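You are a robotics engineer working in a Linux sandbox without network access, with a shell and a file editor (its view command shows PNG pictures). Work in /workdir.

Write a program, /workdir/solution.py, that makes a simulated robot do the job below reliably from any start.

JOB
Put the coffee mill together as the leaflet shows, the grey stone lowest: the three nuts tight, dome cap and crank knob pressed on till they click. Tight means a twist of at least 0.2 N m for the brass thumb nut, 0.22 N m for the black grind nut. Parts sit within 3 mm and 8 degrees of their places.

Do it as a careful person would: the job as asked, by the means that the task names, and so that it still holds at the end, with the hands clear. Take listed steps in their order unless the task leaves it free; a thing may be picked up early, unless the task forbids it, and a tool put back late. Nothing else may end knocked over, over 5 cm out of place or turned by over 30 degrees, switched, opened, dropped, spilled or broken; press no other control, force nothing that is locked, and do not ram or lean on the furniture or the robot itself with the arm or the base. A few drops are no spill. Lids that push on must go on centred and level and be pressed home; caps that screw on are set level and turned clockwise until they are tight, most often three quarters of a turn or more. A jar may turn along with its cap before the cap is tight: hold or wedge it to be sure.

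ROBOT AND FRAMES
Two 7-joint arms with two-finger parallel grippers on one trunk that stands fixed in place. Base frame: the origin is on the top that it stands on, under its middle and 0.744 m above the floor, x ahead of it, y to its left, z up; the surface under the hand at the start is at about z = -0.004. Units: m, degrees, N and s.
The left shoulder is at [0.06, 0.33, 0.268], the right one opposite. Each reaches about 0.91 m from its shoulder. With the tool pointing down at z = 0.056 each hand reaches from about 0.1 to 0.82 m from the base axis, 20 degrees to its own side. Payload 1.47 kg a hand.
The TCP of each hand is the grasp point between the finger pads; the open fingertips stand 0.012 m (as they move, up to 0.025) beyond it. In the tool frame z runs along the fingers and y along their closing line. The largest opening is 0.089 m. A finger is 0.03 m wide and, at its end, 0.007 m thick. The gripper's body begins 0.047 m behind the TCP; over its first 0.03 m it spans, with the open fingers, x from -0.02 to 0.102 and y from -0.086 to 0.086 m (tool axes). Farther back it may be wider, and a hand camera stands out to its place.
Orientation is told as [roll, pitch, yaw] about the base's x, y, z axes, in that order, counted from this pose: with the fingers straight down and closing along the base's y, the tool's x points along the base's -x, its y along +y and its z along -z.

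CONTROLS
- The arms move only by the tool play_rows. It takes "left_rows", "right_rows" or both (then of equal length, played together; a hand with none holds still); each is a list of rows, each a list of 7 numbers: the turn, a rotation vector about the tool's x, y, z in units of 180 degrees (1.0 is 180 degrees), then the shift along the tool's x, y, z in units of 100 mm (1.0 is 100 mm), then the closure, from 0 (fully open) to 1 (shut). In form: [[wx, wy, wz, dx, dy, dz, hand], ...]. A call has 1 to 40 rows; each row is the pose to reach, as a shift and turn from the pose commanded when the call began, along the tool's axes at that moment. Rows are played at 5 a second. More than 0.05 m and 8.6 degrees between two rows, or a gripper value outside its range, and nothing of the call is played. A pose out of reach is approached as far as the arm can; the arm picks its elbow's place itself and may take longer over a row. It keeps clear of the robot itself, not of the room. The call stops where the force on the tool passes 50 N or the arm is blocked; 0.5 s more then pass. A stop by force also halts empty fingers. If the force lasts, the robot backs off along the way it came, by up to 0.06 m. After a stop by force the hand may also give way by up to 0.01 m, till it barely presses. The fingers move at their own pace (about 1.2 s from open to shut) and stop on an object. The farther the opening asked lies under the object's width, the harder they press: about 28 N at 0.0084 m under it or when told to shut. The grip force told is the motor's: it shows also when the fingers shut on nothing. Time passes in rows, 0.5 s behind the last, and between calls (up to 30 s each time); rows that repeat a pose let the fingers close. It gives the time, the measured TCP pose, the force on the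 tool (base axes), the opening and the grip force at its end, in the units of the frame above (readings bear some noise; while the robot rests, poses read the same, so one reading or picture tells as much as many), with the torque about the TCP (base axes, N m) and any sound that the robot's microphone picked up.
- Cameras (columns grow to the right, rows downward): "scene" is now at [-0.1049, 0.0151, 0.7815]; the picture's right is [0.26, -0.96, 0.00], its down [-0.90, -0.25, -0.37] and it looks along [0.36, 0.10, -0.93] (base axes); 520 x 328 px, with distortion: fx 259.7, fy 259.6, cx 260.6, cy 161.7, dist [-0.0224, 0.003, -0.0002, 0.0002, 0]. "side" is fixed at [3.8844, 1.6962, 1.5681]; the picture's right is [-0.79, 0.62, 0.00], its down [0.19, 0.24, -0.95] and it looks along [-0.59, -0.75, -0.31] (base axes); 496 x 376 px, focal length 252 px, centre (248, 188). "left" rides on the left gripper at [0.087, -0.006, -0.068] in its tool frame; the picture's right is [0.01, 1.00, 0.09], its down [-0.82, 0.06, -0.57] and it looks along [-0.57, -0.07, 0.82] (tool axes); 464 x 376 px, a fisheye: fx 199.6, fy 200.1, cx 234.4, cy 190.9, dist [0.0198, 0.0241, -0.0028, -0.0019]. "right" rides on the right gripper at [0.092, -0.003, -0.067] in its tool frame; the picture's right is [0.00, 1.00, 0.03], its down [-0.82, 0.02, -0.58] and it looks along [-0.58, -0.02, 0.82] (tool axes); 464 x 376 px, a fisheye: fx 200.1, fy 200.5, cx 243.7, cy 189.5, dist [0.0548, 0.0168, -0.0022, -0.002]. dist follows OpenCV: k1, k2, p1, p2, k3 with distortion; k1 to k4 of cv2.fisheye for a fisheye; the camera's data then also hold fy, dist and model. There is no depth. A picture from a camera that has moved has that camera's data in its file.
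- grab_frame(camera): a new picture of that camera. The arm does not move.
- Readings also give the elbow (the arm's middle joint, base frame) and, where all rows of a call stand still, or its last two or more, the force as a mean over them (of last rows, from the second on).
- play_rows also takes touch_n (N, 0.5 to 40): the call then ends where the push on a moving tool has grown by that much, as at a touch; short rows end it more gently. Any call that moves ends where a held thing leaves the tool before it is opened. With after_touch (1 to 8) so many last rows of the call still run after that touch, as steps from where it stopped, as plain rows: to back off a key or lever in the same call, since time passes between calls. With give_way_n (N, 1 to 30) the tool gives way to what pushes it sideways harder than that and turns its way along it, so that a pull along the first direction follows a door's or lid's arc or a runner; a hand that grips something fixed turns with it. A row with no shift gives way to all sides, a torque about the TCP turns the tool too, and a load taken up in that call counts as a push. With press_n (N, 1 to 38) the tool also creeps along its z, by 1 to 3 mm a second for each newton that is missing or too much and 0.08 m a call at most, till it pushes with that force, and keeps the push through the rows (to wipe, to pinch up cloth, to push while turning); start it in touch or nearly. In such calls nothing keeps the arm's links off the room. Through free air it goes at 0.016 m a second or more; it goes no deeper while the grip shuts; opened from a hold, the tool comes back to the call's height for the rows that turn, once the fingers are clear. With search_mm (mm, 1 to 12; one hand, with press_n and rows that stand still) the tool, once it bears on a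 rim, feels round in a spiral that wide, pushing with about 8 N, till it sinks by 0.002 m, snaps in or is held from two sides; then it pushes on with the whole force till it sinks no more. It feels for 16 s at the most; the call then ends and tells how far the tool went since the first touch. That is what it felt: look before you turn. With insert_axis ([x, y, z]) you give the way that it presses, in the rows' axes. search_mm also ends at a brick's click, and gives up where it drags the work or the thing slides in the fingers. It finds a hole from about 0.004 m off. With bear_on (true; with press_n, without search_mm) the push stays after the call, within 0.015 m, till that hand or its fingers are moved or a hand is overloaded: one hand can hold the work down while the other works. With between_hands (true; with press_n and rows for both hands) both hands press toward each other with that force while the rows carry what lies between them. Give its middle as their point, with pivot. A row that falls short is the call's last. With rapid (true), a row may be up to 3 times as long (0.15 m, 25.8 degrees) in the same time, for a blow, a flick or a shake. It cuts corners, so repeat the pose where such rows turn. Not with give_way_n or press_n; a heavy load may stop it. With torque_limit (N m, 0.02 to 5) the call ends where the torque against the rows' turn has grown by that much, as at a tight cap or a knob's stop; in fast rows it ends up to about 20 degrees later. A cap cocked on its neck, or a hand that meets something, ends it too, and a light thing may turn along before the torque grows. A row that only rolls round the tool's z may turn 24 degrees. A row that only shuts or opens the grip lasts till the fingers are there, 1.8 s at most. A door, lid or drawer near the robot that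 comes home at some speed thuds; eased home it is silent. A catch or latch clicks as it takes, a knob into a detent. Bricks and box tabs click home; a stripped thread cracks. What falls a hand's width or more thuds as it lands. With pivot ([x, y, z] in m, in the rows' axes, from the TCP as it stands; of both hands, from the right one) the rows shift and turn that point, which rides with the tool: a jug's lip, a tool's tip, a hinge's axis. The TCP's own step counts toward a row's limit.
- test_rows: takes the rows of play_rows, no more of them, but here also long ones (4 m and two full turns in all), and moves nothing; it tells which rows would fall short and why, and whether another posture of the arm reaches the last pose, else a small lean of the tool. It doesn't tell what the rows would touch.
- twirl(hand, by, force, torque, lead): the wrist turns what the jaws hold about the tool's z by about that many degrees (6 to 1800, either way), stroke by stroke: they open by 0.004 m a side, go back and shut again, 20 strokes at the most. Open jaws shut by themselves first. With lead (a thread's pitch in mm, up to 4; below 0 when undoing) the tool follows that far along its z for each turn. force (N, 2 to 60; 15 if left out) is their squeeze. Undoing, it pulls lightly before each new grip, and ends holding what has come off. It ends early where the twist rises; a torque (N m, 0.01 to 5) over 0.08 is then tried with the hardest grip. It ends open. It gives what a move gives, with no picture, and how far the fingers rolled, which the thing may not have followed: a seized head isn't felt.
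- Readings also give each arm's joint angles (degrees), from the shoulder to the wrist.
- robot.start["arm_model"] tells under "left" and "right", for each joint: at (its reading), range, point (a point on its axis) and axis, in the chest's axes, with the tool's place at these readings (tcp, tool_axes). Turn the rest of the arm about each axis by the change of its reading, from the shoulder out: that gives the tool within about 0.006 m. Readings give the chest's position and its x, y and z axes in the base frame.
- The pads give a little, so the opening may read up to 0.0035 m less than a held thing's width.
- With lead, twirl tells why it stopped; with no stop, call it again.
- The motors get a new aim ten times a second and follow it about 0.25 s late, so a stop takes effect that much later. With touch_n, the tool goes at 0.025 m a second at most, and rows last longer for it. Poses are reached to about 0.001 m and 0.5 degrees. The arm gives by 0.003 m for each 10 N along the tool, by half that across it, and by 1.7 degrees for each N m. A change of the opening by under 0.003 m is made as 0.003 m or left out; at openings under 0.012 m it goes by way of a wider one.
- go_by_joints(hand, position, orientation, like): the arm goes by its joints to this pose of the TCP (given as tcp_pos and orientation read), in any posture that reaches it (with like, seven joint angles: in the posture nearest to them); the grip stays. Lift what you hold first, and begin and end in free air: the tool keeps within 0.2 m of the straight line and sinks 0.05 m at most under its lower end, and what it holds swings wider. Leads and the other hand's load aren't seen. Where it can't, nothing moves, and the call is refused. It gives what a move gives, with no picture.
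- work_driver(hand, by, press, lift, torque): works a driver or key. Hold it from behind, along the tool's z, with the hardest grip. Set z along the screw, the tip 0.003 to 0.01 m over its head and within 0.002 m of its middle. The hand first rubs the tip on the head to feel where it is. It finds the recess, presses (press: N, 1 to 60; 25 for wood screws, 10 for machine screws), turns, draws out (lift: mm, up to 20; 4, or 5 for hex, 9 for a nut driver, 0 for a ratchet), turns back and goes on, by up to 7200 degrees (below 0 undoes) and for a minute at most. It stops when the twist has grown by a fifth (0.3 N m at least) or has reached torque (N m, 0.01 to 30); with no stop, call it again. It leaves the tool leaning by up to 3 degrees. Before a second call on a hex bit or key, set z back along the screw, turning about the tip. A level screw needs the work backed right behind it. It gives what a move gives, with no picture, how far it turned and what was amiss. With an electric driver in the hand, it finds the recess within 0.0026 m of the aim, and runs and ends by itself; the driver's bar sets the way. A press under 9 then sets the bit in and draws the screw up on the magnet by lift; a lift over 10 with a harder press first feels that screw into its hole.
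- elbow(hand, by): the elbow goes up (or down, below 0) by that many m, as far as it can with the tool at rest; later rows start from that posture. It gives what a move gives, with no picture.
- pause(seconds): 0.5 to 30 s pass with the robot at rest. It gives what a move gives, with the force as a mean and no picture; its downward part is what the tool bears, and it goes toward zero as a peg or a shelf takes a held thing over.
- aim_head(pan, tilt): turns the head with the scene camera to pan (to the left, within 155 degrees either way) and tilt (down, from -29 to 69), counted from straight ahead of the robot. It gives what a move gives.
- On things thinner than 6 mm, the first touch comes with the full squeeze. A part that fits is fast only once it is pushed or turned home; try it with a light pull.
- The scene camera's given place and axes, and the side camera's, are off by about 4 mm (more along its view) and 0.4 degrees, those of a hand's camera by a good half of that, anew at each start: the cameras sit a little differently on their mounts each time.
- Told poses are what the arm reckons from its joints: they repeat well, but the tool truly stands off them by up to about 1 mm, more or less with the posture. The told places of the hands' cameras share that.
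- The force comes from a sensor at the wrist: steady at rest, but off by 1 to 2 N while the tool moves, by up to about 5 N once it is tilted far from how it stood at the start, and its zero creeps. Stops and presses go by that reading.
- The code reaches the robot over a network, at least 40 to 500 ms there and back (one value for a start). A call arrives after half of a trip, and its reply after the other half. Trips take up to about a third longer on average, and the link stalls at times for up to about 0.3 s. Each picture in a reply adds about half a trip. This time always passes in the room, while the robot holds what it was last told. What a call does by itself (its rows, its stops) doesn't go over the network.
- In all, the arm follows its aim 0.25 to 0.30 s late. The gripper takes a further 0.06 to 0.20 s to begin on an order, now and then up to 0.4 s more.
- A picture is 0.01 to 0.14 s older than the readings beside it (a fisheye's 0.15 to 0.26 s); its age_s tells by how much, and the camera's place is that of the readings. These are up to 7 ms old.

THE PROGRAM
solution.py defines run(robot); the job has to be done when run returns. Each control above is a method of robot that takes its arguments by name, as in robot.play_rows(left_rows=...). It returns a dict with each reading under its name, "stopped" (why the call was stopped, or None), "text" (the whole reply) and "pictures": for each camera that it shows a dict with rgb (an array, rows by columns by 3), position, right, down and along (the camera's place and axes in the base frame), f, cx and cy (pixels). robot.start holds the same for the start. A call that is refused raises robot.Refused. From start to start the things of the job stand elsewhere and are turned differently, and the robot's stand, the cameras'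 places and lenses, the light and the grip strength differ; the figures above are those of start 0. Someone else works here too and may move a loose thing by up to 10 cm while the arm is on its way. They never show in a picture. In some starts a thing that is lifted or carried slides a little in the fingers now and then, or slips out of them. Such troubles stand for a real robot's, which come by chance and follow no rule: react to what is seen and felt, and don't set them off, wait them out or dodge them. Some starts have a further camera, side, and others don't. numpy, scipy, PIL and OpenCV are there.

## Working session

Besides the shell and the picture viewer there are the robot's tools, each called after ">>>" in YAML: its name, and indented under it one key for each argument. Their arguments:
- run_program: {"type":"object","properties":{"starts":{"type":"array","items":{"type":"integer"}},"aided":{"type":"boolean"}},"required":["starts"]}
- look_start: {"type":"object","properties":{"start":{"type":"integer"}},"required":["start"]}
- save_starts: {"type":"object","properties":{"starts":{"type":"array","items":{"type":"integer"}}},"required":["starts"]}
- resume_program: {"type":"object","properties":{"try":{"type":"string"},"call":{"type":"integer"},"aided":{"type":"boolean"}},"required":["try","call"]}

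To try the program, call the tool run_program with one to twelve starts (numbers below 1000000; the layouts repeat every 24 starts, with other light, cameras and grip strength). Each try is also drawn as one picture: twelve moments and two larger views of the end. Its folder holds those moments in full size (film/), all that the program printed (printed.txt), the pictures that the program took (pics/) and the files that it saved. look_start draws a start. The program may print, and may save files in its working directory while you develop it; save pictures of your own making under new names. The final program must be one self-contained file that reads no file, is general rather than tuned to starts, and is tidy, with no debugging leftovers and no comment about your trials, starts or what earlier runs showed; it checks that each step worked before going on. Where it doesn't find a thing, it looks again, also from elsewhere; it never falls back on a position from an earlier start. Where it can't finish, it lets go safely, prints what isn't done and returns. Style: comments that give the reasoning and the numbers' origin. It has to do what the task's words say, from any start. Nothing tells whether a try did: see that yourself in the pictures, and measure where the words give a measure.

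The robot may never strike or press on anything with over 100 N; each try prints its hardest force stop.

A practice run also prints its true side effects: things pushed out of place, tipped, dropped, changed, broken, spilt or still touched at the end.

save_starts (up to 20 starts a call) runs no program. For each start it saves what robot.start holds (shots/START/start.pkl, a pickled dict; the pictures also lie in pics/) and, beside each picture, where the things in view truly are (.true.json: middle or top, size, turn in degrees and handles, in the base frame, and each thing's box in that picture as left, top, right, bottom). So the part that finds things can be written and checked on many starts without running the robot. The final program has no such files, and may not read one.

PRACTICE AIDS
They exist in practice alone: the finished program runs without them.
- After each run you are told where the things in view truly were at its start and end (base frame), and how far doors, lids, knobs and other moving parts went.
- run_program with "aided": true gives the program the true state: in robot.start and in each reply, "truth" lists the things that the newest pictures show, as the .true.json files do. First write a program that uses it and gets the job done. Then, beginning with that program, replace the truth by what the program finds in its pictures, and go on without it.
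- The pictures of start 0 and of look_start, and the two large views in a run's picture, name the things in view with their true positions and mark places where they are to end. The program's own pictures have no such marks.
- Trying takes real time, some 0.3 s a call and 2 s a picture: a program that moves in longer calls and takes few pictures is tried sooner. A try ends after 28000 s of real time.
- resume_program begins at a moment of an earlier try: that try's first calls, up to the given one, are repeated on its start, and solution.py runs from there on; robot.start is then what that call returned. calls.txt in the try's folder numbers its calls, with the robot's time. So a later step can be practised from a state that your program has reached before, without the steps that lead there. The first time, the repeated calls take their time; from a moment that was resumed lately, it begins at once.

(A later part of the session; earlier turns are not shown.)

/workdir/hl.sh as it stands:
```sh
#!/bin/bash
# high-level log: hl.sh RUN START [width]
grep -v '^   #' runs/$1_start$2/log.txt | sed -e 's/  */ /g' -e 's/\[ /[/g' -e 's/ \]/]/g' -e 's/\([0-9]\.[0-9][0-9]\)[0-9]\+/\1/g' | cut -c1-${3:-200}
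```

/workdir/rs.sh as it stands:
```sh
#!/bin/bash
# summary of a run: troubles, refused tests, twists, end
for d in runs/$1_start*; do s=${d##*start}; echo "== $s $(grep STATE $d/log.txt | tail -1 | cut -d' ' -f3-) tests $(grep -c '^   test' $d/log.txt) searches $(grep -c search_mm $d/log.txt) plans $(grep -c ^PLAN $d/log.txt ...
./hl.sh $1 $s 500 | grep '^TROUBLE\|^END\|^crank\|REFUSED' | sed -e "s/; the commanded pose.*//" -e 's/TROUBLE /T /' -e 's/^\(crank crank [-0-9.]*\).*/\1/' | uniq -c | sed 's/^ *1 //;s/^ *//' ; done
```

```bash
cd /workdir; ./rs.sh 047 | grep -v "^END\|^crank" | cut -c1-260 | head -60; ./hl.sh 047 410 200 | head -70
```

```text
== 408 1551 mounted 15 t2170.4 r2522 cpu133 tests 20 searches 8 plans 25
T pick grey stone NoWay('there is no clear way')
T pick sleeve Moved('it lies otherwise')
T put thumb nut NoWay(Refused('it found no way there; nothing moved'))
== 409 1117 mounted 15 t1842.1 r2089 cpu221 tests 0 searches 4 plans 19
T pick drawer Moved('it is no longer there')
T pick grey stone Moved('it lies otherwise')
== 410 304 mounted 0 t497.1 r599 cpu84 tests 56 searches 0 plans 1
T set white stone Trouble('the arm fell short')
9 T find white stone Trouble('the arm fell short')
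== 411 1391 mounted 15 t2188.3 r2638 cpu406 tests 20 searches 6 plans 24
T pick crank NoWay(Refused('it found no way there; nothing moved'))
T put crank Trouble('stopped (right hand): the held thing left the tool
T put crank Trouble('stopped in row 8 (right hand): the held thing left the tool
T pick crank NoWay(Refused('it found no way there; nothing moved'))
T put crank Trouble('stopped (right hand): the held thing left the tool
T pick knob Moved('it lies otherwise')
== 412 1302 mounted 15 t1727.1 r1934 cpu142 tests 21 searches 2 plans 27
T pick crank NoWay(Refused('it found no way there; nothing moved'))
4 T pick worm NoWay(Refused('it found no way there; nothing moved'))
T pick knob Moved('it lies otherwise')
== 413 1127 mounted 15 t1581.5 r1795 cpu107 tests 1 searches 5 plans 18
== 414 1158 mounted 15 t1624.0 r1901 cpu107 tests 0 searches 4 plans 18
T pick casing Trouble('stopped in row 4 (left hand): the held thing left the tool
== 415 1110 mounted 15 t1602.4 r1999 cpu261 tests 0 searches 4 plans 19
T pick drawer Moved('it seems to lie the other way round')
slab [0.3 0.55 0.08 0.12 0.06 0.06]
calibrate [0.11 0.3 0. 0.05 0.] [-2.81 -1.49 2.82 -0.25 -0.01 0. -0.1 0.78 0. 0.32 -0.06 0.02] [1.57 2.13 -0.75 -0.14 0.01 -0.13 0.1 -0.78 0. 0.18 -0.05 -0.02]
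slab [0.71 0.71 0.39 0.46 0.28 0.26]
board 0.71 [np.float32(20.53), np.float32(2.26)]
cast [-0.06 0.05 0.]
seen hopper 0.77 [562. 514. 16.] err[2.26 -0.29 -0.11] yaw 0 lean 0/0
seen drawer 0.58 [424. 375. 14.] err[1.05 -0.21 0.26] yaw -0 lean 0/0
seen crank 0.69 [430. -75. 8.] err[0.34 -1.34 -0.24] yaw -0 lean 0/0
seen casing 0.66 [196. 245. 16.] err[1.21 -0.86 -0.11] yaw 146 lean 0/0
seen grey stone 0.54 [285. 393. 5.] err[1.12 -0.37 0.05] yaw -3 lean 0/0
seen white stone 0.67 [190. 326. 5.] err[2.09 -0.64 0.05] yaw -1 lean 0/0
seen grind nut 0.54 [442. 126. 3.] err[0.85 -1.2 -0.57] yaw -161 lean 0/0
seen knob 0.46 [481. -182. 10.] err[0.25 -1.13 -0.32] yaw 180 lean 78/78
seen thumb nut 0.84 [198. 144. 5.] err[1.58 -0.94 -0.49] yaw -85 lean 0/0
seen thumb nut 0.74 [105. -99. 5.] err[0.87 -1.27 -0.49] yaw 24 lean 0/0
seen washer 0.87 [263. 5. 15.] err[1.48 -1.1 0.35] yaw 119 lean 0/0
seen worm 0.43 [202. 551. 22.] err[1.15 -0.59 0.39] yaw -2 lean 0/0
seen spacer 0.71 [349. 48. 3.] err[1.28 -0.48 -0.11] yaw 135 lean 0/0
seen cap 0.61 [505. 132. 5.] err[1.92 -0.95 0.05] yaw -104 lean 0/0
seen sleeve 0.42 [287. 65. 47.] err[1.62 -1.26 -0.22] yaw 2 lean 0/0
guess grey stone 0.54 [285. 393. 5.] err[1.12 -0.37 0.05] yaw -3 lean 0/0
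close grey stone 0.62 [284. 393. 5.] err[0.41 -0.41 0.05] yaw 3 lean 0/0
guess grind nut 0.54 [442. 126. 3.] err[0.85 -1.2 -0.57] yaw -161 lean 0/0
close grind nut 0.50 [442. 127. 3.] err[0.71 -0.18 -0.57] yaw -161 lean 0/0
 tries [(60, 0), (-13, 90), (3, 180)]
guess knob 0.46 [481. -182. 10.] err[0.25 -1.13 -0.32] yaw 180 lean 78/78
close knob 0.40 [482. -183. 10.] err[1.31 -1.63 -0.32] yaw -177 lean 78/78
 tries [(35, 78), (-8, 0), (-9, 180)]
guess worm 0.43 [202. 551. 22.] 
close worm 0.37 [202. 552. 22.] err[0.91 -0.16 0.39] yaw 2 lean 0/0
 tries [(51, 0), (-6, 90)]
guess sleeve 0.42 [287. 65. 47.] err[1.62 -1.26 -0.22] yaw 2 lean 0/0
close sleeve 0.34 [286. 67. 47.] err[1.24 1.31 -0.22] yaw -15 lean 0/0
 tries [(93, 0), (-12, 90)]
STATE call 304 mounted 0 t497.1 r599 cpu84
 test right [78.47 664.68 27.53 39.86 -15.] 26 right hand would fall short: row 24, 25, 26 (row 24: the arm would meet the other arm; short by 0.05 m and 5.0 degrees; another posture of the arm reache
 test right [78.47 664.68 27.53 39.86 -15.] 26 right hand would fall short: row 24, 25, 26 (row 24: the arm would meet the other arm; short by 0.05 m and 5.0 degrees; another posture of the arm reache
PLAN white stone right [187.69 110.59] 4.4 [78.47 664.68 27.53 39.86 -15.] [42.77 510.98 27.53 17.23 -15.]
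 test right [78.47 664.68 82.53 39.86 -15.] 26 right hand would fall short: row 24, 25, 26 (row 24: the arm would meet the other arm; short by 0.04 m and 4.0 degrees; another posture of the arm reache
 test right [78.47 664.68 82.53 39.86 -15.] 26 right hand would fall short: row 24, 25, 26 (row 24: the arm would meet the other arm; short by 0.04 m and 4.0 degrees; another posture of the arm reache
close white stone 0.88 [189. 327. 5.] err[0.77 -0.07 0.05] yaw 1 lean 0/0
final white stone 0.92 [189. 327. 5.] err[0.57 -0.19 0.05] yaw -0 lean 0/0
gripped white stone w-0.6
 test right [42.76 511.09 58.5 18.55 -15.] 19 right hand would fall short: row 2, 3, 4, 5, 6, 7, 8, 9, 10, 11, 12, 13, 14 (row 2: the arm would meet the other arm; short by 0.04 m and 0.0 degrees; ano
 test right [42.76 511.09 58.5 18.55 -15.] 18 right hand would fall short: row 2, 3, 4, 5, 6, 7, 8, 9, 10, 11, 12 (row 2: the arm would meet the other arm; short by 0.04 m and 0.0 degrees; another pos
TROUBLE set white stone Trouble('the arm fell short')
 test right [43.25 511.44 28.5 -26.94 -15.] 18 right hand would fall short: row 1, 2, 3, 4, 5, 6, 7, 8, 9, 10, 11, 12 (row 1: the arm would meet the other arm; short by 0.04 m and 0.0 degrees; another
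 test right [43.25 511.44 28.5 -26.94 -15.] 17 right hand would fall short: row 1, 2, 3, 4, 5, 6, 7, 8, 9, 10, 11 (row 1: the arm would meet the other arm; short by 0.04 m and 0.0 degrees; another pos
 test right [43.39 512.29 28.5 -42.08 -15.] 18 right hand would fall short: row 1, 2, 3, 4, 5, 6, 7, 8, 9, 10, 11, 12 (row 1: the arm would meet the other arm; short by 0.04 m and 0.0 degrees; another
 test right [43.39 512.29 28.5 -42.08 -15.] 17 right hand would fall short: row 1, 2, 3, 4, 5, 6, 7, 8, 9, 10 (row 1: the arm would meet the other arm; short by 0.04 m and 0.0 degrees; another posture
 test right [43.49 513.44 28.5 -57.18 -15.] 18 right hand would fall short: row 1, 2, 3, 4, 5, 6, 7, 8, 9, 10, 11 (row 1: the arm would meet the other arm; short by 0.04 m and 0.0 degrees; another pos
 test right [43.49 513.44 28.5 -57.18 -15.] 18 right hand would fall short: row 1, 2, 3, 4, 5, 6, 7, 8, 9, 10, 11 (row 1: the arm would meet the other arm; short by 0.04 m and 0.0 degrees; another pos
 test right [26.48 347.7 28.5 34.83 -15.] 19 right hand would fall short: row 1, 2, 3, 4, 5, 6, 7, 8, 9, 10 (row 1: the arm would meet the other arm; short by 0.04 m and 0.0 degrees; another posture o
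 test right [26.48 347.7 28.5 34.83 -15.] 19 right hand would fall short: row 1, 2, 3, 4, 5, 6, 7, 8, 9 (row 1: the arm would meet the other arm; short by 0.03 m and 0.0 degrees; another posture of th
 test right [26.7 347.02 28.5 19.61 -15.] 19 right hand would fall short: row 1, 2, 3, 4, 5, 6, 7, 8, 9, 10 (row 1: the arm would meet the other arm; short by 0.04 m and 0.0 degrees; another posture o
 test right [26.7 347.02 28.5 19.61 -15.] 19 right hand would fall short: row 1, 2, 3, 4, 5, 6, 7, 8, 9 (row 1: the arm would meet the other arm; short by 0.03 m and 0.0 degrees; another posture of th
 test right [27.42 347.3 28.5 -26.11 -15.] 19 right hand would fall short: row 1, 2, 3, 4, 5, 6, 7, 8, 9, 10 (row 1: the arm would meet the other arm; short by 0.04 m and 0.0 degrees; another posture 
 test right [27.42 347.3 28.5 -26.11 -15.] 18 right hand would fall short: row 1, 2, 3, 4, 5, 6, 7, 8, 9 (row 1: the arm would meet the other arm; short by 0.03 m and 0.0 degrees; another posture of t
 test right [52.01 683.19 28.5 -35.7 -15.] 13 right hand would fall short: row 1, 2, 3, 4, 5 (row 1: the arm would meet the other arm; short by 0.04 m and 0.0 degrees; another posture of the arm reach
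 test right [52.01 683.19 28.5 -35.7 -15.] 12 right hand would fall short: row 1, 2, 3, 4, 5 (row 1: the arm would meet the other arm; short by 0.03 m and 0.0 degrees; another posture of the arm reach
 test right [51.34 684.48 28.5 54.97 -15.] 14 right hand would fall short: row 1, 2, 3, 4, 5, 6, 7, 8 (row 1: the arm would meet the other arm; short by 0.04 m and 0.0 degrees; another posture of the 
 test right [51.34 684.48 28.5 54.97 -15.] 14 right hand would fall short: row 1, 2, 3, 4, 5, 6, 7, 8 (row 1: the arm would meet the other arm; short by 0.03 m and 0.0 degrees; another posture of the 
 test right [52.1 684.22 28.5 -50.79 -15.] 13 right hand would fall short: row 1, 2, 3, 4, 5 (row 1: the arm would meet the other arm; short by 0.04 m and 0.0 degrees; another posture of the arm reach
 test right [52.1 684.22 28.5 -50.79 -15.] 12 right hand would fall short: row 1, 2, 3, 4, 5 (row 1: the arm would meet the other arm; short by 0.03 m and 0.0 degrees; another posture of the arm reach
 test right [32.92 534.44 28.5 43.39 -15.] 20 right hand would fall short: row 1, 2, 3, 4, 5, 6, 7, 8, 9, 10, 11, 12 (row 1: the arm would meet the other arm; short by 0.04 m and 0.0 degrees; another 
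 test right [32.92 534.44 28.5 43.39 -15.] 20 right hand would fall short: row 1, 2, 3, 4, 5, 6, 7, 8, 9, 10, 11, 12 (row 1: the arm would meet the other arm; short by 0.04 m and 0.0 degrees; another 
 test right [33.05 533.58 28.5 28.26 -15.] 20 right hand would fall short: row 1, 2, 3, 4, 5, 6, 7, 8, 9, 10, 11, 12 (row 1: the arm would meet the other arm; short by 0.04 m and 0.0 degrees; another 
 test right [33.05 533.58 28.5 28.26 -15.] 20 right hand would fall short: row 1, 2, 3, 4, 5, 6, 7, 8, 9, 10, 11, 12 (row 1: the arm would meet the other arm; short by 0.04 m and 0.0 degrees; another 
 test right [32.82 535.59 28.5 58.49 -15.] 20 right hand would fall short: row 1, 2, 3, 4, 5, 6, 7, 8, 9, 10, 11, 12, 13 (row 1: the arm would meet the other arm; short by 0.04 m and 0.0 degrees; anot
 test right [32.82 535.59 28.5 58.49 -15.] 20 right hand would fall short: row 1, 2, 3, 4, 5, 6, 7, 8, 9, 10, 11, 12, 13 (row 1: the arm would meet the other arm; short by 0.04 m and 0.0 degrees; anot
```

```bash
cd /workdir && sed -n 1,42p src/d_arm.py; sed -n 71,330p src/d_arm.py
```

```text
from c_view import *  # DEV

# ----------------------------------------------------------------------------
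# The arms
# ----------------------------------------------------------------------------


class Trouble(Exception):
    """A step did not work out; it may be tried again."""
    weight = 1.0  # how many of a step's tries it uses up


class NoWay(Trouble):
    """A move was refused; nothing has been touched."""
    weight = 0.5


class Moved(Trouble):
    """A part is not where the plan took it to be."""
    weight = 0.5


class Stuck(Trouble):
    """Trying again would only force something."""
    weight = np.inf


def polar_line(first, last, step):
    """Places from one to another in Arm.polar's terms, a step or 0.4 degrees to its mm apart."""
    bearing, distance, height, twist, tilt = last - first
    length = norm([np.radians(bearing) * max(first[1], last[1]), distance, height])
    return np.linspace(first, last, int(max(length, np.hypot(bearing + twist, tilt) / 0.4) / step) + 2)


def hops(first, last):
    """Places from one to another in Arm.polar's terms. They lie so close that a move
    by the joints from each to the next keeps within about 15 mm of the line."""
    bearing, distance, _, twist, tilt = np.abs(last - first)
    count = max(bearing / 60, distance / 150, tilt / 36, twist * max(abs(first[4]), abs(last[4])) / 1600)
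    return np.linspace(first, last, int(count) + 2)[1:]



    @property
    def opening(self):
        return float(self.reading('opening')) * 1000

    @property
    def twist(self):
        """The torque that the tool puts on a thing, clockwise seen from above."""
        return float(self.reading('ft_torque')[2])

    def call(self, control, **arguments):
        self.reply = getattr(self.robot, control)(**arguments)
        self.clicks += 'snap' in str(self.reply.get('heard'))
        log_call(self, control, arguments)  # DEV
        return self.reply['stopped']

    def _picture(self):
        return self.robot.grab_frame(camera=self.name)['pictures'][self.name]

    def look(self):
        self.call('pause', seconds=0.5)  # a picture is up to 0.26 s older than its readings
        return log_view(View(self._picture(), self))  # DEV
        return View(self._picture(), self)

    def polar(self, tool):
        """A pose as bearing and distance from the shoulder, height, wrist turn and tilt.
        A straight line in these keeps the wrist inside its range."""
        offset = tool[:3, 3] - self.shoulder
        side, tilt = side_and_tilt(tool)
        return np.array([azimuth(offset), norm(offset[:2]), tool[2, 3], wrap(side - azimuth(offset)), tilt])

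    def from_polar(self, bearing, distance, height, twist, tilt):
        point = self.shoulder * [1, 1, 0] + heading(bearing) * distance + UP * height
        return tool_pose(point, bearing + twist, tilt)

    def posture(self, tool):
        """The joint angles that go with a tool pose, and the places of the upper arm's end,
        the elbow and the wrist. None where the arm does not reach the pose with its elbow up."""
        axis = tool[:3, 2]
        hub = tool[:3, 3] - self.HAND * axis - self.shoulder
        ahead = forearm = unit(hub * [1, 1, 0])
        for _ in range(5):  # the wrist's offset lies in the plane of forearm and tool
            offset = unit(forearm - (forearm @ axis) * axis + 0.1 * (ahead - (ahead @ axis) * axis))
            wrist = hub - self.WRIST_OFFSET * offset
            span = norm(wrist)
            if not 150 < span < 644 or wrist @ ahead < 65 or offset @ (ahead + UP / 2) < 0.3:
                return None  # folded up (139 mm), stretched (649 mm) or flipped over
            along = (span ** 2 + self.UPPER_ARM ** 2 - self.FOREARM ** 2) / (2 * span)
            outward = wrist / span
            upward = unit(UP - outward * outward[2])
            elbow = outward * along + upward * np.sqrt(self.UPPER_ARM ** 2 - along ** 2)
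            dip = np.arctan2(elbow @ upward, span - along) + np.radians(self.FOREARM_BEND)
            forearm = outward * np.cos(dip) - upward * np.sin(dip)
        hinge, wrist_hinge = heading(azimuth(wrist) + 90), np.cross(offset, axis)
        lean = angle_about(hinge, UP, elbow) - self.UPPER_ARM_BEND
        angles = np.array([-azimuth(wrist), lean, 0, angle_about(hinge, UP, forearm) % 360 - lean,
                           -angle_about(forearm, hinge, wrist_hinge), angle_about(wrist_hinge, forearm, axis),
                           -angle_about(axis, offset, tool[:3, 0])])
        angles[::2] *= self.outward  # the arms are mirror images
        corner = 293 * (UP * np.cos(np.radians(lean)) + heading(azimuth(wrist)) * np.sin(np.radians(lean)))
        return angles, self.shoulder + [corner, elbow, wrist]

    def reaches(self, tool, wrist_range=160):
        """The last joint turns by 175 degrees either way; some of that is kept in hand."""
        posture = self.posture(tool)
        bearing, _, _, twist, _ = self.polar(tool)
        return posture is not None and max(abs(posture[0][6]), abs(twist)) < wrist_range and abs(bearing) < 170

    def _rows(self, poses):
        rows, last = [], np.zeros(3)
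        for step in inverse(self.aim) @ poses:
            short = rotation_vector(step)  # past half a turn it flips, and is carried on the long way
            last = min(short, short - 360 * unit(short), key=lambda vector: norm(vector - last))
            rows.append([*last / 180, *step[:3, 3] / 100, self.closure])
        return {f'{self.name}_rows': np.array(rows).tolist()}

    def allows(self, poses):
        """Whether the robot finds that it would keep clear of itself along the poses."""
        corners = [self.polar(pose) for pose in poses]
        places = np.vstack([polar_line(*ends, 50)[1:] for ends in zip(corners, corners[1:])])
        poses = [self.from_polar(*place) for place in places[::-(len(places) // 40 + 1)][::-1]]
        try:
            text = self.robot.test_rows(**self._rows(poses))['text']  # DEV
            if 'every row is in reach' not in text: log('   test', self.name, self.polar(poses[-1]), len(poses), text[:200].replace('\n', ' '))  # DEV
            return 'would meet' not in text  # DEV
            return 'would meet' not in self.robot.test_rows(**self._rows(poses))['text']
        except self.robot.Refused:
            return False

    def play(self, poses, **options):
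        """Plays poses as rows; returns why that stopped, or None."""
        for start in range(0, len(poses), 40):
            batch = poses[start:start + 40]
            stopped = self.call('play_rows', **self._rows(batch), **options)
            way, self.aim = unit(batch[-1][:3, 3] - self.aim[:3, 3]), batch[-1]
            missed = self.tool[:3, 3] - self.aim[:3, 3]
            if stopped and "row's line" in stopped:
                self.aim = shift(*way * (way @ missed)) @ self.aim
            elif stopped or 'press_n' in options:
                self.aim = self.tool
            elif norm(missed) > 4 + 0.3 * options.get('touch_n', 10):  # the arm gives 0.3 mm to the newton
                self.aim, stopped = self.tool, 'the arm fell short'
            if stopped:
                return stopped
        return None

    def line(self, goal, step=25.0):
        change = inverse(self.aim) @ goal
        count = int(max(norm(change[:3, 3]) / step, norm(rotation_vector(change)) / 8)) + 1
        return [between(self.aim, goal, (k + 1) / count) for k in range(count)]

    def move(self, poses):
        """Plays poses through free air."""
        stopped = self.play(poses)
        if stopped:
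            raise Trouble(stopped)

    def go_straight(self, goal, step=25.0):
        if not np.allclose(goal, self.aim, atol=0.01):
            self.move(self.line(goal, step))

    def rise(self, by, step=25.0):
        self.go_straight(shift(z=by) @ self.aim, step)

    def feel(self, goal, force=4, step=5.0):
        """Goes toward the goal until it touches something; returns how far it stayed short."""
        self.play(self.line(goal, step), touch_n=force)
        return norm((goal - self.aim)[:3, 3])

    def grip(self, opening):
        self.closure = float(np.clip(1 - opening / FULL_OPENING, 0, 1))
        self.play([self.aim])

    def hop(self, goal):
        """Goes by the joints, with the elbow straight above the arm's line. Over many rows the
        elbow would drift aside and down; and this is absolute, where rows are relative."""
        orientation = Rotation.from_matrix((goal @ turn(y=180))[:3, :3]).as_euler('xyz', degrees=True)
        try:
            stopped = self.call('go_by_joints', hand=self.name, position=(goal[:3, 3] / 1000).tolist(),
                                orientation=orientation.tolist(), like=self.posture(goal)[0].tolist())
        except self.robot.Refused as refusal:
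            raise NoWay(refusal) from None
        self.aim = self.tool if stopped else goal
        if stopped:
            raise Trouble(stopped)

    def sweep(self, bearing, distance, height, twist=0, tilt=0):
        """Goes to a place above all things. The angles count away from the robot's middle."""
        place = np.array([bearing * self.outward, distance, height, twist * self.outward, tilt])
        for place in hops(self.polar(self.aim), place):
            self.hop(self.from_polar(*place))
```

```bash
cd /workdir && ls runs/047_start410; grep -n "PLAN white" runs/047_start410/log.txt | head -2 | cut -c1-100; cat lg.sh; ./lg.sh 047 410 304 352 210 | grep -v "^ test" | head -60
```

```text
calls.txt
film
film.png
log.txt
pics
printed.txt
solution.py
state0.pkl
views.pkl
242:PLAN white stone right [187.69 110.59] 4.4 [ 78.47 664.68  27.53  39.86 -15.  ] [ 42.77 510.98  
#!/bin/bash
# lg.sh RUN START FROM TO [width]: calls FROM..TO
awk -v a=$3 -v b=$4 '/^   #/{n=substr($1,2)+0} n>=a&&n<=b' runs/$1_start$2/log.txt | sed -e 's/ j\[[^]]*\]//' -e "s/{'\(l\|r\)[a-z]*_rows': /{\1/" -e 's/  */ /g' -e 's/: the force on the tool changed by as much.*got//' -e 's/ r[0-9]* play_rows//' -e 's/\[ /[/g' -e 's/ \]/]/g' -e "s/ r[0-9]* go_by_joints {[^}]*}/ GBJ/" -e "s/'//g" -e 's/; the commanded pose is now the measured one//' -e 's/ (\(left\|right\) hand)//'| cut -c1-${5:-230}
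 #304 view 55 left confirm sleeve
close sleeve 0.34 [286. 67. 47.] err[1.24 1.31 -0.22] yaw -15 lean 0/0
 tries [(93, 0), (-12, 90)]
STATE call 304 mounted 0 t497.1 r599 cpu84
 #306 t501.3 {l2} p[301.5 39.2 152.2] o[-0.1 -24.9 120.1] w88.7 g0.1 F[0.4 -0.1 -0.2] T[0.04 0.05 -0.01] 
 #307 t504.2 GBJ p[443. 302.5 151.5] o[0.1 -18.7 169.] w88.7 g0.1 F[0. -0.5 -0.3] T[0.07 -0.01 -0.04] 
 #308 t507.1 GBJ p[348.7 591.2 152.] o[0. -12.7 -142.6] w88.7 g0.0 F[-0.3 -0.6 -0.3] T[0.09 -0.05 -0.02] 
 #309 t510.4 GBJ p[69.9 724.6 265.2] o[0. -6.2 -94.] w88.7 g0.0 F[0.1 -0.2 -0.1] T[0.04 0. -0.01] 
 #310 t512.4 GBJ p[-223.1 611.7 420.5] o[0.3 0. -44.9] w88.7 g0.0 F[-0.1 -0.4 -0.2] T[0.07 -0.02 -0.01] 
PLAN white stone right [187.69 110.59] 4.4 [78.47 664.68 27.53 39.86 -15.] [42.77 510.98 27.53 17.23 -15.]
 #318 t518.9 GBJ p[-174. -563.7 254.8] o[-0.1 0. 45.1] w0.0 g22.9 F[-0.6 0.1 0.2] T[-0.02 -0.09 0.01] 
 #319 t521.0 GBJ p[107.6 -656.1 87.3] o[-0.1 3.6 108.2] w0.0 g22.8 F[-1. 0.1 0.6] T[-0.01 -0.14 0.02] 
 #320 t523.2 GBJ p[350.4 -486.3 88.7] o[0.2 7.5 171.4] w0.0 g22.8 F[-0.8 -0.1 0.6] T[0. -0.12 -0.01] 
 #321 t525.4 GBJ p[358.4 -189.3 88.2] o[0.1 11.1 -125.] w0.0 g22.6 F[-0.4 0.1 0.7] T[-0.02 -0.04 -0.01] 
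 #322 t527.7 GBJ p[125.3 -6.7 88.2] o[0. 14.9 -61.4] w0.0 g22.9 F[-0.3 0.1 0.4] T[-0.04 -0.06 -0.01] 
 #323 t529.3 GBJ p[148.1 102.5 88.3] o[-0.1 14.9 -61.5] w0.0 g22.9 F[-0.5 0.2 0.7] T[-0.05 -0.08 -0.02] 
 #324 t530.9 GBJ p[170.5 212.2 88.3] o[-0.1 14.8 -61.5] w0.0 g22.5 F[-0.5 0.3 0.4] T[-0.05 -0.08 -0.03] 
 #325 t532.7 GBJ p[192.8 321.6 87.9] o[-0.1 14.9 -61.5] w0.0 g23.4 F[-0.6 0.4 0.6] T[-0.08 -0.09 -0.03] 
 #326 t535.1 {r1} p[192.4 321.3 88.] o[0. 15. -61.5] w72.5 g0.0 F[-0.5 0.1 0.5] T[-0.04 -0.08 -0.03] 
 #327 t536.2 {r1, touch_n: 12} p[192.8 320.5 82.7] o[-0.1 15. -61.5] w72.5 g0.1 F[0. 0.2 0.6] T[-0.05 0. 0.] 
 #329 view 56 right pick white stone
close white stone 0.88 [189. 327. 5.] err[0.77 -0.07 0.05] yaw 1 lean 0/0
 #330 t539.6 {r1} p[191.3 322.3 77.9] o[0. 15. -59.7] w72.5 g0.1 F[-0.1 0.2 0.5] T[-0.05 -0.02 0.] 
 #331 t542.6 {r10, touch_n: 5} p[191.3 321.9 28.3] o[0. 15. -59.8] w72.5 g0.1 F[-0.4 0.2 0.6] T[-0.06 -0.07 -0.01] 
 #333 view 57 right pick white stone
final white stone 0.92 [189. 327. 5.] err[0.57 -0.19 0.05] yaw -0 lean 0/0
 #334 t547.0 {r1} p[191.3 321.8 28.5] o[0.1 15. -59.7] w51.6 g27.0 F[-0.3 0. 0.6] T[-0.03 -0.06 -0.01] 
gripped white stone w-0.6
 #335 t548.8 {r4} p[191.5 321.8 57.9] o[0.1 15. -59.8] w51.6 g26.7 F[-0.5 0.4 -0.3] T[-0.07 -0.08 -0.03] 
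 #338 t551.4 {r9} p[191.4 321.2 100.4] o[0. 15. -59.8] w51.6 g27.0 F[-0.6 0.1 -0.3] T[-0.04 -0.08 -0.02] right hand out of reach, approached as far as the arm can: row 3 (row 3: the arm would meet the other arm
TROUBLE set white stone Trouble(the arm fell short)
 #339 t552.6 {r12, touch_n: 12} p[191.1 321.3 100.9] o[0. 15. -59.8] w51.6 g27.4 F[-0.3 0. -0.3] T[-0.02 -0.04 -0.01] right hand out of reach, approached as far as the arm can: row 1 (row 1: the arm would meet 
```

View /workdir/runs/047_start410/film.png

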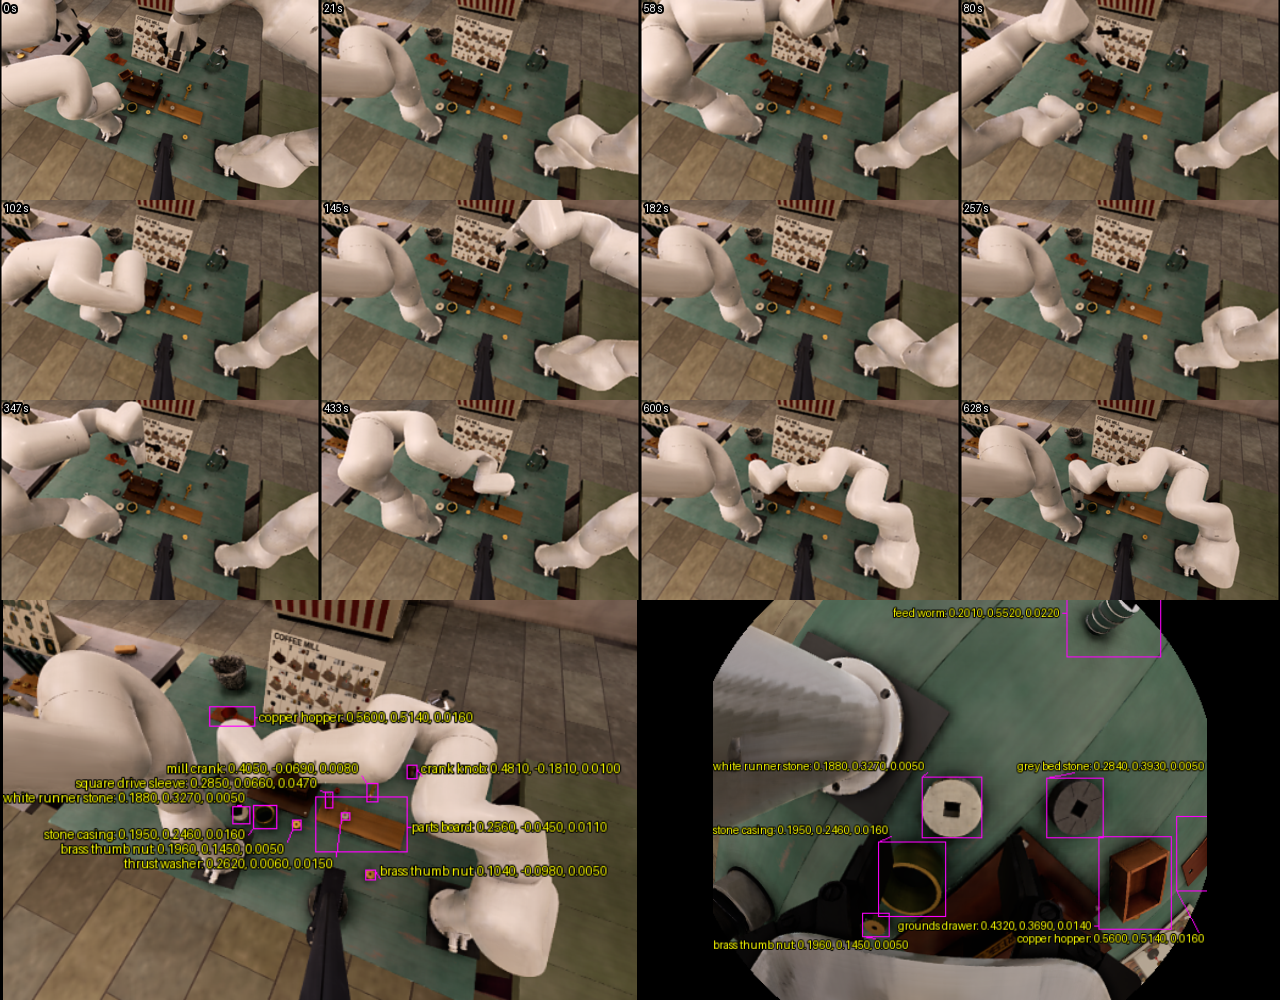

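```bash
cd /workdir && ./lg.sh 047 410 338 362 330 | grep -v "^ test" | head -24; sed -n 1,180p src/j_job.py
```

```text
 #338 t551.4 {r9} p[191.4 321.2 100.4] o[0. 15. -59.8] w51.6 g27.0 F[-0.6 0.1 -0.3] T[-0.04 -0.08 -0.02] right hand out of reach, approached as far as the arm can: row 3 (row 3: the arm would meet the other arm; short by 0.026 m and 0.0 degrees)
TROUBLE set white stone Trouble(the arm fell short)
 #339 t552.6 {r12, touch_n: 12} p[191.1 321.3 100.9] o[0. 15. -59.8] w51.6 g27.4 F[-0.3 0. -0.3] T[-0.02 -0.04 -0.01] right hand out of reach, approached as far as the arm can: row 1 (row 1: the arm would meet the other arm; short by 0.004 m and 0.0 degrees)
from i_plan import *  # DEV

# ----------------------------------------------------------------------------
# The job
# ----------------------------------------------------------------------------


class Job:
    TIGHT = 0.32  # N m: the 0.2 and 0.22 asked for, and half as much again
    LEAST_TIGHT = 0.26  # N m: still enough where the fingers slip on the nut before that
    # Bearing, distance and height of an idle hand. The shoulder's link juts out to the
    # arm's inner side; with the arm turned this far back it is out of the other one's way.
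    PARK = 135, 400, 420
    # Bearing, distance and wrist turn for the survey. The hand hides what is behind its
    # camera, so it is turned to and fro until every place shows from at least two of them.
    OUTLOOKS = ((42, 500, 0), (14, 500, 0), (-14, 500, 0), (-42, 500, 0),
                (-65, 265, -70), (-30, 265, -30), (20, 265, 30), (55, 300, 90), (120, 300, -90))
    # The hand's tilts and distances for a look at something. How a part lies shows best from low down.
    CLOSE_UP = (25, 70), (10, 70), (0, 100), (-25, 170), (-45, 200)
    OVERVIEW = (0, 230), (20, 230), (-25, 300), (-45, 330)
    # As it gets tight, the grind nut drags the crank clockwise by some 4 degrees. The parts below follow
    # less, for the play in their square holes. Each is set back by its share beforehand.
    DRAG = {'sleeve': 2, 'white stone': 1.5, 'worm': 3, 'crank': 4}

    def __init__(self, robot):
        self.robot = robot  # DEV
        self.troubles = Trouble, robot.Refused, ValueError  # the last is raised by a fit that has nothing to go by
        self.arms = [Arm(robot, name) for name in ('left', 'right')]
        self.world = self.planner = None
        self.active = None  # the arm that is not parked
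        self.trail = []  # the poses that it has passed since
        self.load = None  # the part in its fingers, and the tool's pose in the part's frame
        self.decoys = []  # what was taken for a part, but was not there to be gripped
        self.survey_offsets = itertools.cycle((0, 60, 30))  # each survey looks from other places than the last

    # Getting about

    def park(self):
        arm = self.active
        if arm and self.world:
            bearing, distance, height = self.PARK
            goal, hand = arm.from_polar(bearing * arm.outward, distance, height, 0, 0), empty_hand(arm.opening)
            while self.trail and not any(self.world.routes(arm, arm.aim, goal, hand)):
                # Out of a cramped place, the hand goes back the way it came.
                arm.rise(max(0, (self.trail[-1] - arm.aim)[2, 3]))
                arm.hop(self.trail.pop())
            self.travel(arm, goal, hand)
        elif arm:
            arm.sweep(*self.PARK)
        self.active, self.trail = None, []

    def use(self, arm):
        """Only one arm is over the table at a time."""
        if arm is not self.active:
            self.park()
            self.active = arm

    def way_to(self, arm, goal, hand):
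        """A way that is clear of the things and of the robot itself, or None."""
        for way in itertools.islice(self.world.routes(arm, arm.aim, goal, hand), 3):
            self.use(arm)
            if arm.allows([arm.aim, *way, goal]):
                return way
        return None

    def travel(self, arm, goal, hand, opening=None):
        # The robot tests rows, in which the elbow drifts; by the joints it may get through all the same.
        way = self.way_to(arm, goal, hand) or next(self.world.routes(arm, arm.aim, goal, hand), None)
        if way is None:
            log('noway', arm.name, arm.polar(arm.aim), arm.polar(goal), len(list(self.world.routes(arm, arm.aim, goal, hand))))  # DEV
            raise NoWay('there is no clear way')
        arm.go_straight(way[0])
        if arm.posture(way[0]):
            self.trail.append(way[0])
        for pose in way[1:]:
            arm.hop(pose)
            self.trail.append(pose)
        if opening is not None and abs(arm.opening - opening) > 3:
            arm.grip(opening)
        # The map may lack something, so the hand comes down slowly enough to stop at a touch.
        if self.load or np.allclose(goal, arm.aim, atol=0.01):
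            arm.go_straight(goal)
        elif arm.feel(goal, 12, 25) > 4:
            raise Trouble('the hand met something')

    def go(self, arm, goal, opening):
        """Takes the empty hand to the goal, with the fingers that far open."""
        self.use(arm)
        self.travel(arm, goal, empty_hand(arm.opening, opening), opening)

    def easiest(self, choices, opening, least=10):
        """Of (arm, tool pose) choices, those that the empty hand can go to, the easiest first."""
        costs = [(self.planner.strain(arm, tool, opening, opening, least) + 2 * (arm is not self.active)
                  + norm(rotation_vector(inverse(arm.aim) @ tool)) / 150, (arm, tool)) for arm, tool in choices]
        for cost, (arm, tool) in sorted(costs, key=first_item):
            if cost < np.inf and self.way_to(arm, tool, empty_hand(arm.opening, opening)):
                yield arm, tool

    def reach_for(self, point, opening, above, arms=None):
        """Brings an upright hand over the point; returns the arm and the pose with the fingertips on the point."""
        self.planner.redraw(())
        tools = [tool_pose(point + UP * (fingertip(opening) + above), side) for side in range(0, 360, 30)]
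        for arm, tool in self.easiest(itertools.product(arms or self.arms, tools), opening, 6):
            self.go(arm, tool, opening)
            return arm, shift(z=-above) @ tool
        raise NoWay('it is out of reach')

    # Looking

    def get_ready(self):
        """Lifts both hands above all things and turns the arms outward, before anything is known of the table."""
        self.world = self.active = None
        for arm in self.arms:
            arm.play(arm.line(shift(z=max(0, 400 - arm.aim[2, 3])) @ arm.aim))
        for arm in sorted(self.arms, key=lambda arm: -arm.aim[1, 3] * arm.outward):
            self.use(arm)
            for bearing in max(arm.polar(arm.aim)[0] * arm.outward, -10) + np.array([0, 25, 50]):
                with suppress(Trouble):
                    arm.hop(arm.from_polar(bearing * arm.outward, *self.PARK[1:], 0, 0))
                    break

    def survey(self):
        """Pairs of pictures of the whole table, from two arcs about each shoulder, over the top of the leaflet."""
        views, offset = [], next(self.survey_offsets)
        for arm in self.arms:
            self.park()
            self.use(arm)
            arm.grip(FULL_OPENING)
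            for bearing, distance, twist in self.OUTLOOKS:
                for step in (0, 40):
                    arm.sweep(bearing, distance + offset + step, World.TALLEST + 50, twist, -25)
                    views.append(arm.look())
        return views

    def look_at(self, point, stances, count=3):
        """Pictures of a point from different sides, each in the first of the stances that there is room for."""
        self.planner.redraw(())
        sides, views = range(0, 360, 30), []
        top = np.r_[point[:2], max(point[2], self.world.support(point) + 8)]

        def choices():
            for tilt, distance in stances:
                tools = [tool_pose(point, side, tilt) @ shift(z=-distance) for side in sides]
                yield from self.easiest([(arm, tool) for arm in self.arms for tool in tools
                                         if self.world.in_sight(tool @ arm.mount, top)], FULL_OPENING)

        for _ in range(count):
            for arm, tool in itertools.islice(choices(), 3):
                with suppress(NoWay):
                    self.go(arm, tool, FULL_OPENING)
                    views.append(arm.look())
                    sides = [side for side in sides if abs(wrap(side - side_and_tilt(tool)[0])) > 80]
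                    break
        return views

    def measure_mill(self, survey):
        """Calibrates each hand's camera on the mill, from all round it and by touching the spindle."""
        world, spindle_tops = self.world, {}
        views = [view for arm in self.arms
                 for view in nearest_views([view for view in survey if view.arm is arm], world.mill[:3, 3], 3)]
        tip = apply(world.mill, UP * SPINDLE_TOP * world.scale)
        for arm in reversed(self.arms):
            bearing = azimuth(tip - arm.shoulder)
            for twist, tilt in ((-135, 0), (-45, -30), (45, 0), (135, -30), (135, 20), (-45, 20)):
                choices = [(arm, tool_pose(tip + UP * 35, bearing + twist + more, tilt)) for more in (0, -20, 20)]
                for _, tool in self.easiest(choices, FULL_OPENING):
                    with suppress(NoWay):
                        self.go(arm, tool, FULL_OPENING)
                        views.append(arm.look())
                        break
            try:
                _, tool = self.reach_for(tip, 0, 20, [arm])
            except NoWay:
                continue  # this arm will not work at the mill
            if arm.feel(shift(z=-15) @ tool, 3, 3) > 0.5:
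                spindle_tops[arm] = arm.tool[2, 3] - fingertip(0)
            arm.rise(25)
        world.scale = calibrate(views, self.arms, world.mill, world.scale, spindle_tops)
        world.mill = between(*(arm.mill for arm in self.arms), 0.5)
```

```bash
cd /workdir && sed -n 212,470p src/j_job.py | grep -v "# DEV"
```

```text
        """Looks for the parts in pictures of the whole table; returns whether all were found."""
        world = self.world
        for part in parts:
            if part.kind.name in ON_BOARD and world.board is not None and part.last_seen is None:
                self.confirm(part, views, (apply(world.board, [ON_BOARD[part.kind.name] * world.scale, 0, 0]), 35))
            self.confirm(part, views, None, fallen)
        return all(part.pose is not None for part in parts)

    def confirm(self, part, views, near, fallen=False):
        """Finds the part in the pictures and makes sure of it from close by."""
        wrong = []
        for askew in sorted({False, fallen}):
            for _ in range(3):
                if part.pose is not None:
                    return True
                score, pose = search(views, self.world, part.kind, near, wrong, askew)
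                if self.decoys and score < 2 * WEAK_MATCH:  # a better match is the part itself, missed by the fingers
                    score, pose = search(views, self.world, part.kind, near, wrong + self.decoys, askew)
                if score < WEAK_MATCH * 0.7:
                    break
                wrong.append(Part(part.kind, pose))
                part.guess, spot = pose, wrong[-1].middle
                close = self.look_at(spot, self.CLOSE_UP, 2 + fallen) or nearest_views(views, spot, 3)
                self.recognise(part, close, spot, part.kind.rests, fallen and len(close) > 1)
        part.guess = part.pose
        return part.pose is not None

    def recognise(self, part, views, spot, rests, fallen=False):
        """Takes the part's pose from close pictures, or forgets it if the part is not at the spot."""
        score, pose = examine(views, self.world, part.kind, spot, rests, fallen)
        part.pose = pose if score > WEAK_MATCH else None

    def find(self, part):
        """Looks for a part where it was last, and then all over the table."""
        missed, part.hard_to_see = part.hard_to_see, False
        if part.last_seen is not None:
            spot = np.r_[part.last_seen[:2], self.world.table_z]
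            views = self.look_at(spot, self.OVERVIEW)
            if views and self.confirm(part, views, (spot, 200), fallen=True):
                part.hard_to_see = missed and norm(part.middle - part.last_seen) < 5
                return
        pairs = self.survey()
        self.world.map_others(pairs)
        if not self.seek([part], pairs[::2], fallen=True):
            self.decoys = []
            raise Trouble('it was not found')

    # Taking parts and setting them down

    @staticmethod
    def miss(part, why):
        part.pose, part.hard_to_see = None, True
        raise Moved(why)

    def doubt_neighbours(self, part, views):
        """Forgets the parts that may have been moved up to this one, unless the pictures show them in their places."""
        for other in self.world.loose:
            if (other.pose is not None and norm(other.middle - part.last_seen) < 150
                    and match(views, other.kind.shape, refine(views, other.kind, other.pose, 1.0)) < WEAK_MATCH):
                other.pose, other.last_seen = None, other.middle

    def check_place(self, part, view):
        """Corrects the part's pose by a picture from above its grasp."""
        planned = part.pose
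        self.recognise(part, [view], part.middle, [part.rest])
        if part.pose is None:
            self.miss(part, 'it is no longer there')
        # Of the turns that look alike, take the one that the plan was made for.
        turned = azimuth(part.pose[:3, 1]) - azimuth(planned[:3, 1])
        error = wrap(turned, part.kind.period_at(part.rest) or 1e-6)
        if abs(error) > 150:  # one picture is too little to be sure of that
            self.miss(part, 'it seems to lie the other way round')
        part.pose = turn_about(part.middle, error - turned) @ part.pose
        if abs(error) > 10 or norm(part.middle - part.last_seen) > 5:
            raise Moved('it lies otherwise')

    def pick(self, part, grasp):
        arm, kind, planned = grasp.arm, part.kind, part.pose
        self.world.redraw()
        self.go(arm, shift(z=HOVER) @ grasp.tool, grasp.opening)
        views, blockers = [arm.look()], self.world.blockers(part.middle)
        by_sight = (not part.hard_to_see and not self.world.askew(part)
                    and self.world.in_sight(views[0].camera, part.middle + UP * 8))
        part.hard_to_see, part.last_seen = False, part.middle
        if by_sight:
            self.check_place(part, views[0])
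        tool = part.pose @ inverse(planned) @ grasp.tool
        arm.go_straight(shift(z=HOVER - 5) @ tool)
        if arm.feel(tool, 5) > 3:
            part.pose = None
            self.doubt_neighbours(part, views)
            raise Trouble('the hand met something on its way down')
        views.append(arm.look())
        part.pose = refine(views, kind, part.pose, 1.0, blockers) if by_sight else planned
        # From so low only its edges tell: they come to 0.35 and more, and without it to about 0.1.
        if (by_sight and self.world.in_sight(views[1].camera, part.middle)
                and outline_support(views[1:], kind.shape, part.pose, blockers=blockers) < 0.25):
            self.miss(part, 'it is not between the fingers')
        arm.grip(0)
        held = inverse(arm.tool) @ part.pose
        if len(kind.sides) <= 4 and kind.name != 'crank' or part.rest % 180:
            held[:3, :3] = grasp.hold[:3, :3].T  # flat faces are squared up by the fingers
        held[1, 3] = -held[1, 2] * kind.height / 2  # and every part is centred
        self.load = part, inverse(held)
        if arm.opening < 3 and kind.name != 'washer':  # the thin washer is easily missed
            self.decoys.append(Part(kind, part.pose))
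        part.pose = None
        self.check_load(arm)
        arm.rise(LIFT, 10)

    def check_load(self, arm):
        part, hold = self.load
        span = part.kind.span(hold)
        if not span * part.kind.neck - 5 < arm.opening < span + 3:  # the pads give by up to 3.5 mm
            raise Trouble('it is not held')

    def carry(self, arm, pose):
        """Takes the held part to the pose; returns the hold as it is on arrival, and how plainly that shows."""
        part, hold = self.load
        self.world.redraw([part])
        self.travel(arm, pose @ hold, laden_hand(part.kind, hold))
        self.check_load(arm)
        hold, support = hold_seen(arm.look(), part.kind, hold)
        self.load = part, hold
        return hold, support

    def let_go(self, arm, pose):
        (part, hold), self.load = self.load, None
        arm.grip(max(arm.opening, part.kind.span(hold)) + 10)
        part.pose, part.last_seen = pose, arm.tool[:3, 3]
        return part

    def set_down(self, arm, pose):
        hold, _ = self.carry(arm, shift(z=LIFT) @ pose)
        arm.go_straight(shift(z=LIFT - 5) @ pose @ hold)
        arm.feel(shift(z=-8) @ pose @ hold, 3, 4)
        self.let_go(arm, pose).settle(self.world.table_z)
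        arm.rise(HOVER, 15)

    def free_hand(self):
        """Sets down what is held, if that can be done, and draws the hand back."""
        arm = self.active
        if arm is None:
            return
        if self.load and arm.opening > 5:
            part, hold = self.load
            try:
                self.check_load(arm)
                arm.feel(shift(z=HOVER) @ arm.aim, 12)
                self.planner.redraw([part])
                pose = self.planner.resting_place(Part(part.kind, arm.tool @ inverse(hold)), arm, hold)
                if pose is not None:
                    return self.set_down(arm, pose)
            except Trouble:
                pass
            if self.load and arm.opening > 5:
                arm.feel(shift(z=self.world.table_z - arm.aim[2, 3]) @ arm.aim)
        if self.load:
            self.let_go(arm, None)
        elif arm.closure == 1 and arm.opening > 5:
            arm.grip(arm.opening + 10)
        if arm.aim[2, 3] < World.TALLEST - HOVER:
            arm.play(arm.line(shift(z=HOVER) @ arm.aim, 15))

    # Mounting

    def mounted(self, name):
        return next(part for part in self.world.mounted if part.kind.name == name)

    def pin(self, knob):
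        """The knob's pose in the crank's frame."""
        return shift(CRANK_PIN * self.world.scale, 0, knob.seat - self.mounted('crank').kind.seat)

    def seats(self, kind):
        """The poses in the mill's frame that the part may be lowered to."""
        scale = self.world.scale
        if kind.name == 'drawer':
            places = [shift(0, (FRONT + DRAWER_HALF - DRAWER_OUT) * scale, kind.seat + 1)]
        elif kind.name == 'thumb nut':
            studs = [shift(x * scale, 0, kind.seat) for x in (STUD_X, -STUD_X)]
            places = [stud for stud in studs if all(norm((self.world.mill @ stud - part.pose)[:3, 3]) > 5
                                                    for part in self.world.mounted)]
        elif kind.name == 'knob':
            places = [inverse(self.world.mill) @ self.mounted('crank').pose @ self.pin(kind)]
        else:
            places = [shift(z=kind.seat) @ turn(z=self.DRAG.get(kind.name, 0))]
        start = 0 if kind.period else -azimuth((self.world.mill @ places[0])[:3, 0])
        return [place @ turn(z=start + yaw) for place in places for yaw in range(0, 360, kind.period or 15)]

    def thread_on(self, arm, seat):
        """Lowers the held part over its spindle, stud or pin, and lets go of it."""
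        part, _ = self.load
        kind = part.kind
        clear = self.world.support(seat[:3, 3]) - seat[2, 3] + 6
        hold, support = self.carry(arm, shift(z=clear + 8) @ seat)
        if support < 0.4 and kind.width > 40:  # a big part that hangs about as it was taken comes to 0.5 and more
            raise Trouble('it has swung round in the fingers')
        tool = shift(z=kind.short) @ seat @ hold
        arm.go_straight(shift(z=clear) @ seat @ hold)
        # The holes leave 0.6 mm all round, about as much as the cameras are off.
        # So where the part comes to bear too early, the hand feels round for the hole.
        for spiral in (3, 3, 5, 7, None):
            arm.feel(shift(z=tool[2, 3] - 3 - arm.aim[2, 3]) @ arm.aim)
            self.check_load(arm)
            if arm.tool[2, 3] - tool[2, 3] > 3.5 and spiral:
                arm.play([arm.aim] * 3, press_n=6, search_mm=spiral, insert_axis=(-arm.aim[2, :3]).tolist())
            if arm.tool[2, 3] - tool[2, 3] <= 3.5:
                break
        else:
            raise Trouble('it does not go down to its seat')
        self.let_go(arm, self.world.mill @ inverse(arm.mill) @ seat)

    def slide_drawer(self, arm, entry):
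        part, _ = self.load
        scale, inward = self.world.scale, entry[:3, 1]
        hold, _ = self.carry(arm, shift(z=25) @ entry)
        arm.go_straight(shift(z=15) @ entry @ hold)
        arm.feel(shift(z=-6) @ entry @ hold, 3, 3)
        start = shift(z=0.7) @ arm.aim
        arm.move([shift(z=4) @ start, start])  # so short a move alone would be left out
        # The slot leaves about 1.2 mm on either side and above. Where an edge catches, try beside it.
        for aside, higher in ((0, 0), (0, -0.7), (1.5, -0.3), (-1.5, -0.3), (0, 1), (3, 0), (-3, 0)):
            lane = shift(*entry[:3, 0] * aside + UP * higher) @ start
            arm.go_straight(lane, 10)
            if arm.feel(shift(*inward * (DRAWER_OUT - DRAWER_IN) * scale) @ lane, 6, 3) < 6:
                break
        else:
            arm.go_straight(start, 10)
            raise Trouble('it does not go into its slot')
        home = shift(*inward * DRAWER_OUT * scale - UP) @ entry
        sticks_out = inward @ (home - arm.tool @ inverse(hold))[:3, 3]
        self.let_go(arm, self.world.mill @ inverse(arm.mill) @ home)
        # The fingers are now at the mill's front. They take the drawer anew by its end, and then by its knob.
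        for back, stroke in ((31 * scale, 31 * scale), (19 * scale, sticks_out - 31 * scale + 4)):
            arm.go_straight(shift(*-inward * back) @ arm.aim)
            arm.grip(0)
            gripped, goal = arm.tool, shift(*inward * stroke) @ arm.aim
            if arm.feel(goal, 6, 3) > 5.5:
                arm.feel(goal, 12, 2)  # with much more, the fingers would slide
            sticks_out -= inward @ (arm.tool - gripped)[:3, 3]
            arm.grip(part.kind.width + 10)
        arm.go_straight(shift(*-inward * 12) @ arm.aim)
        if sticks_out > 3:
```

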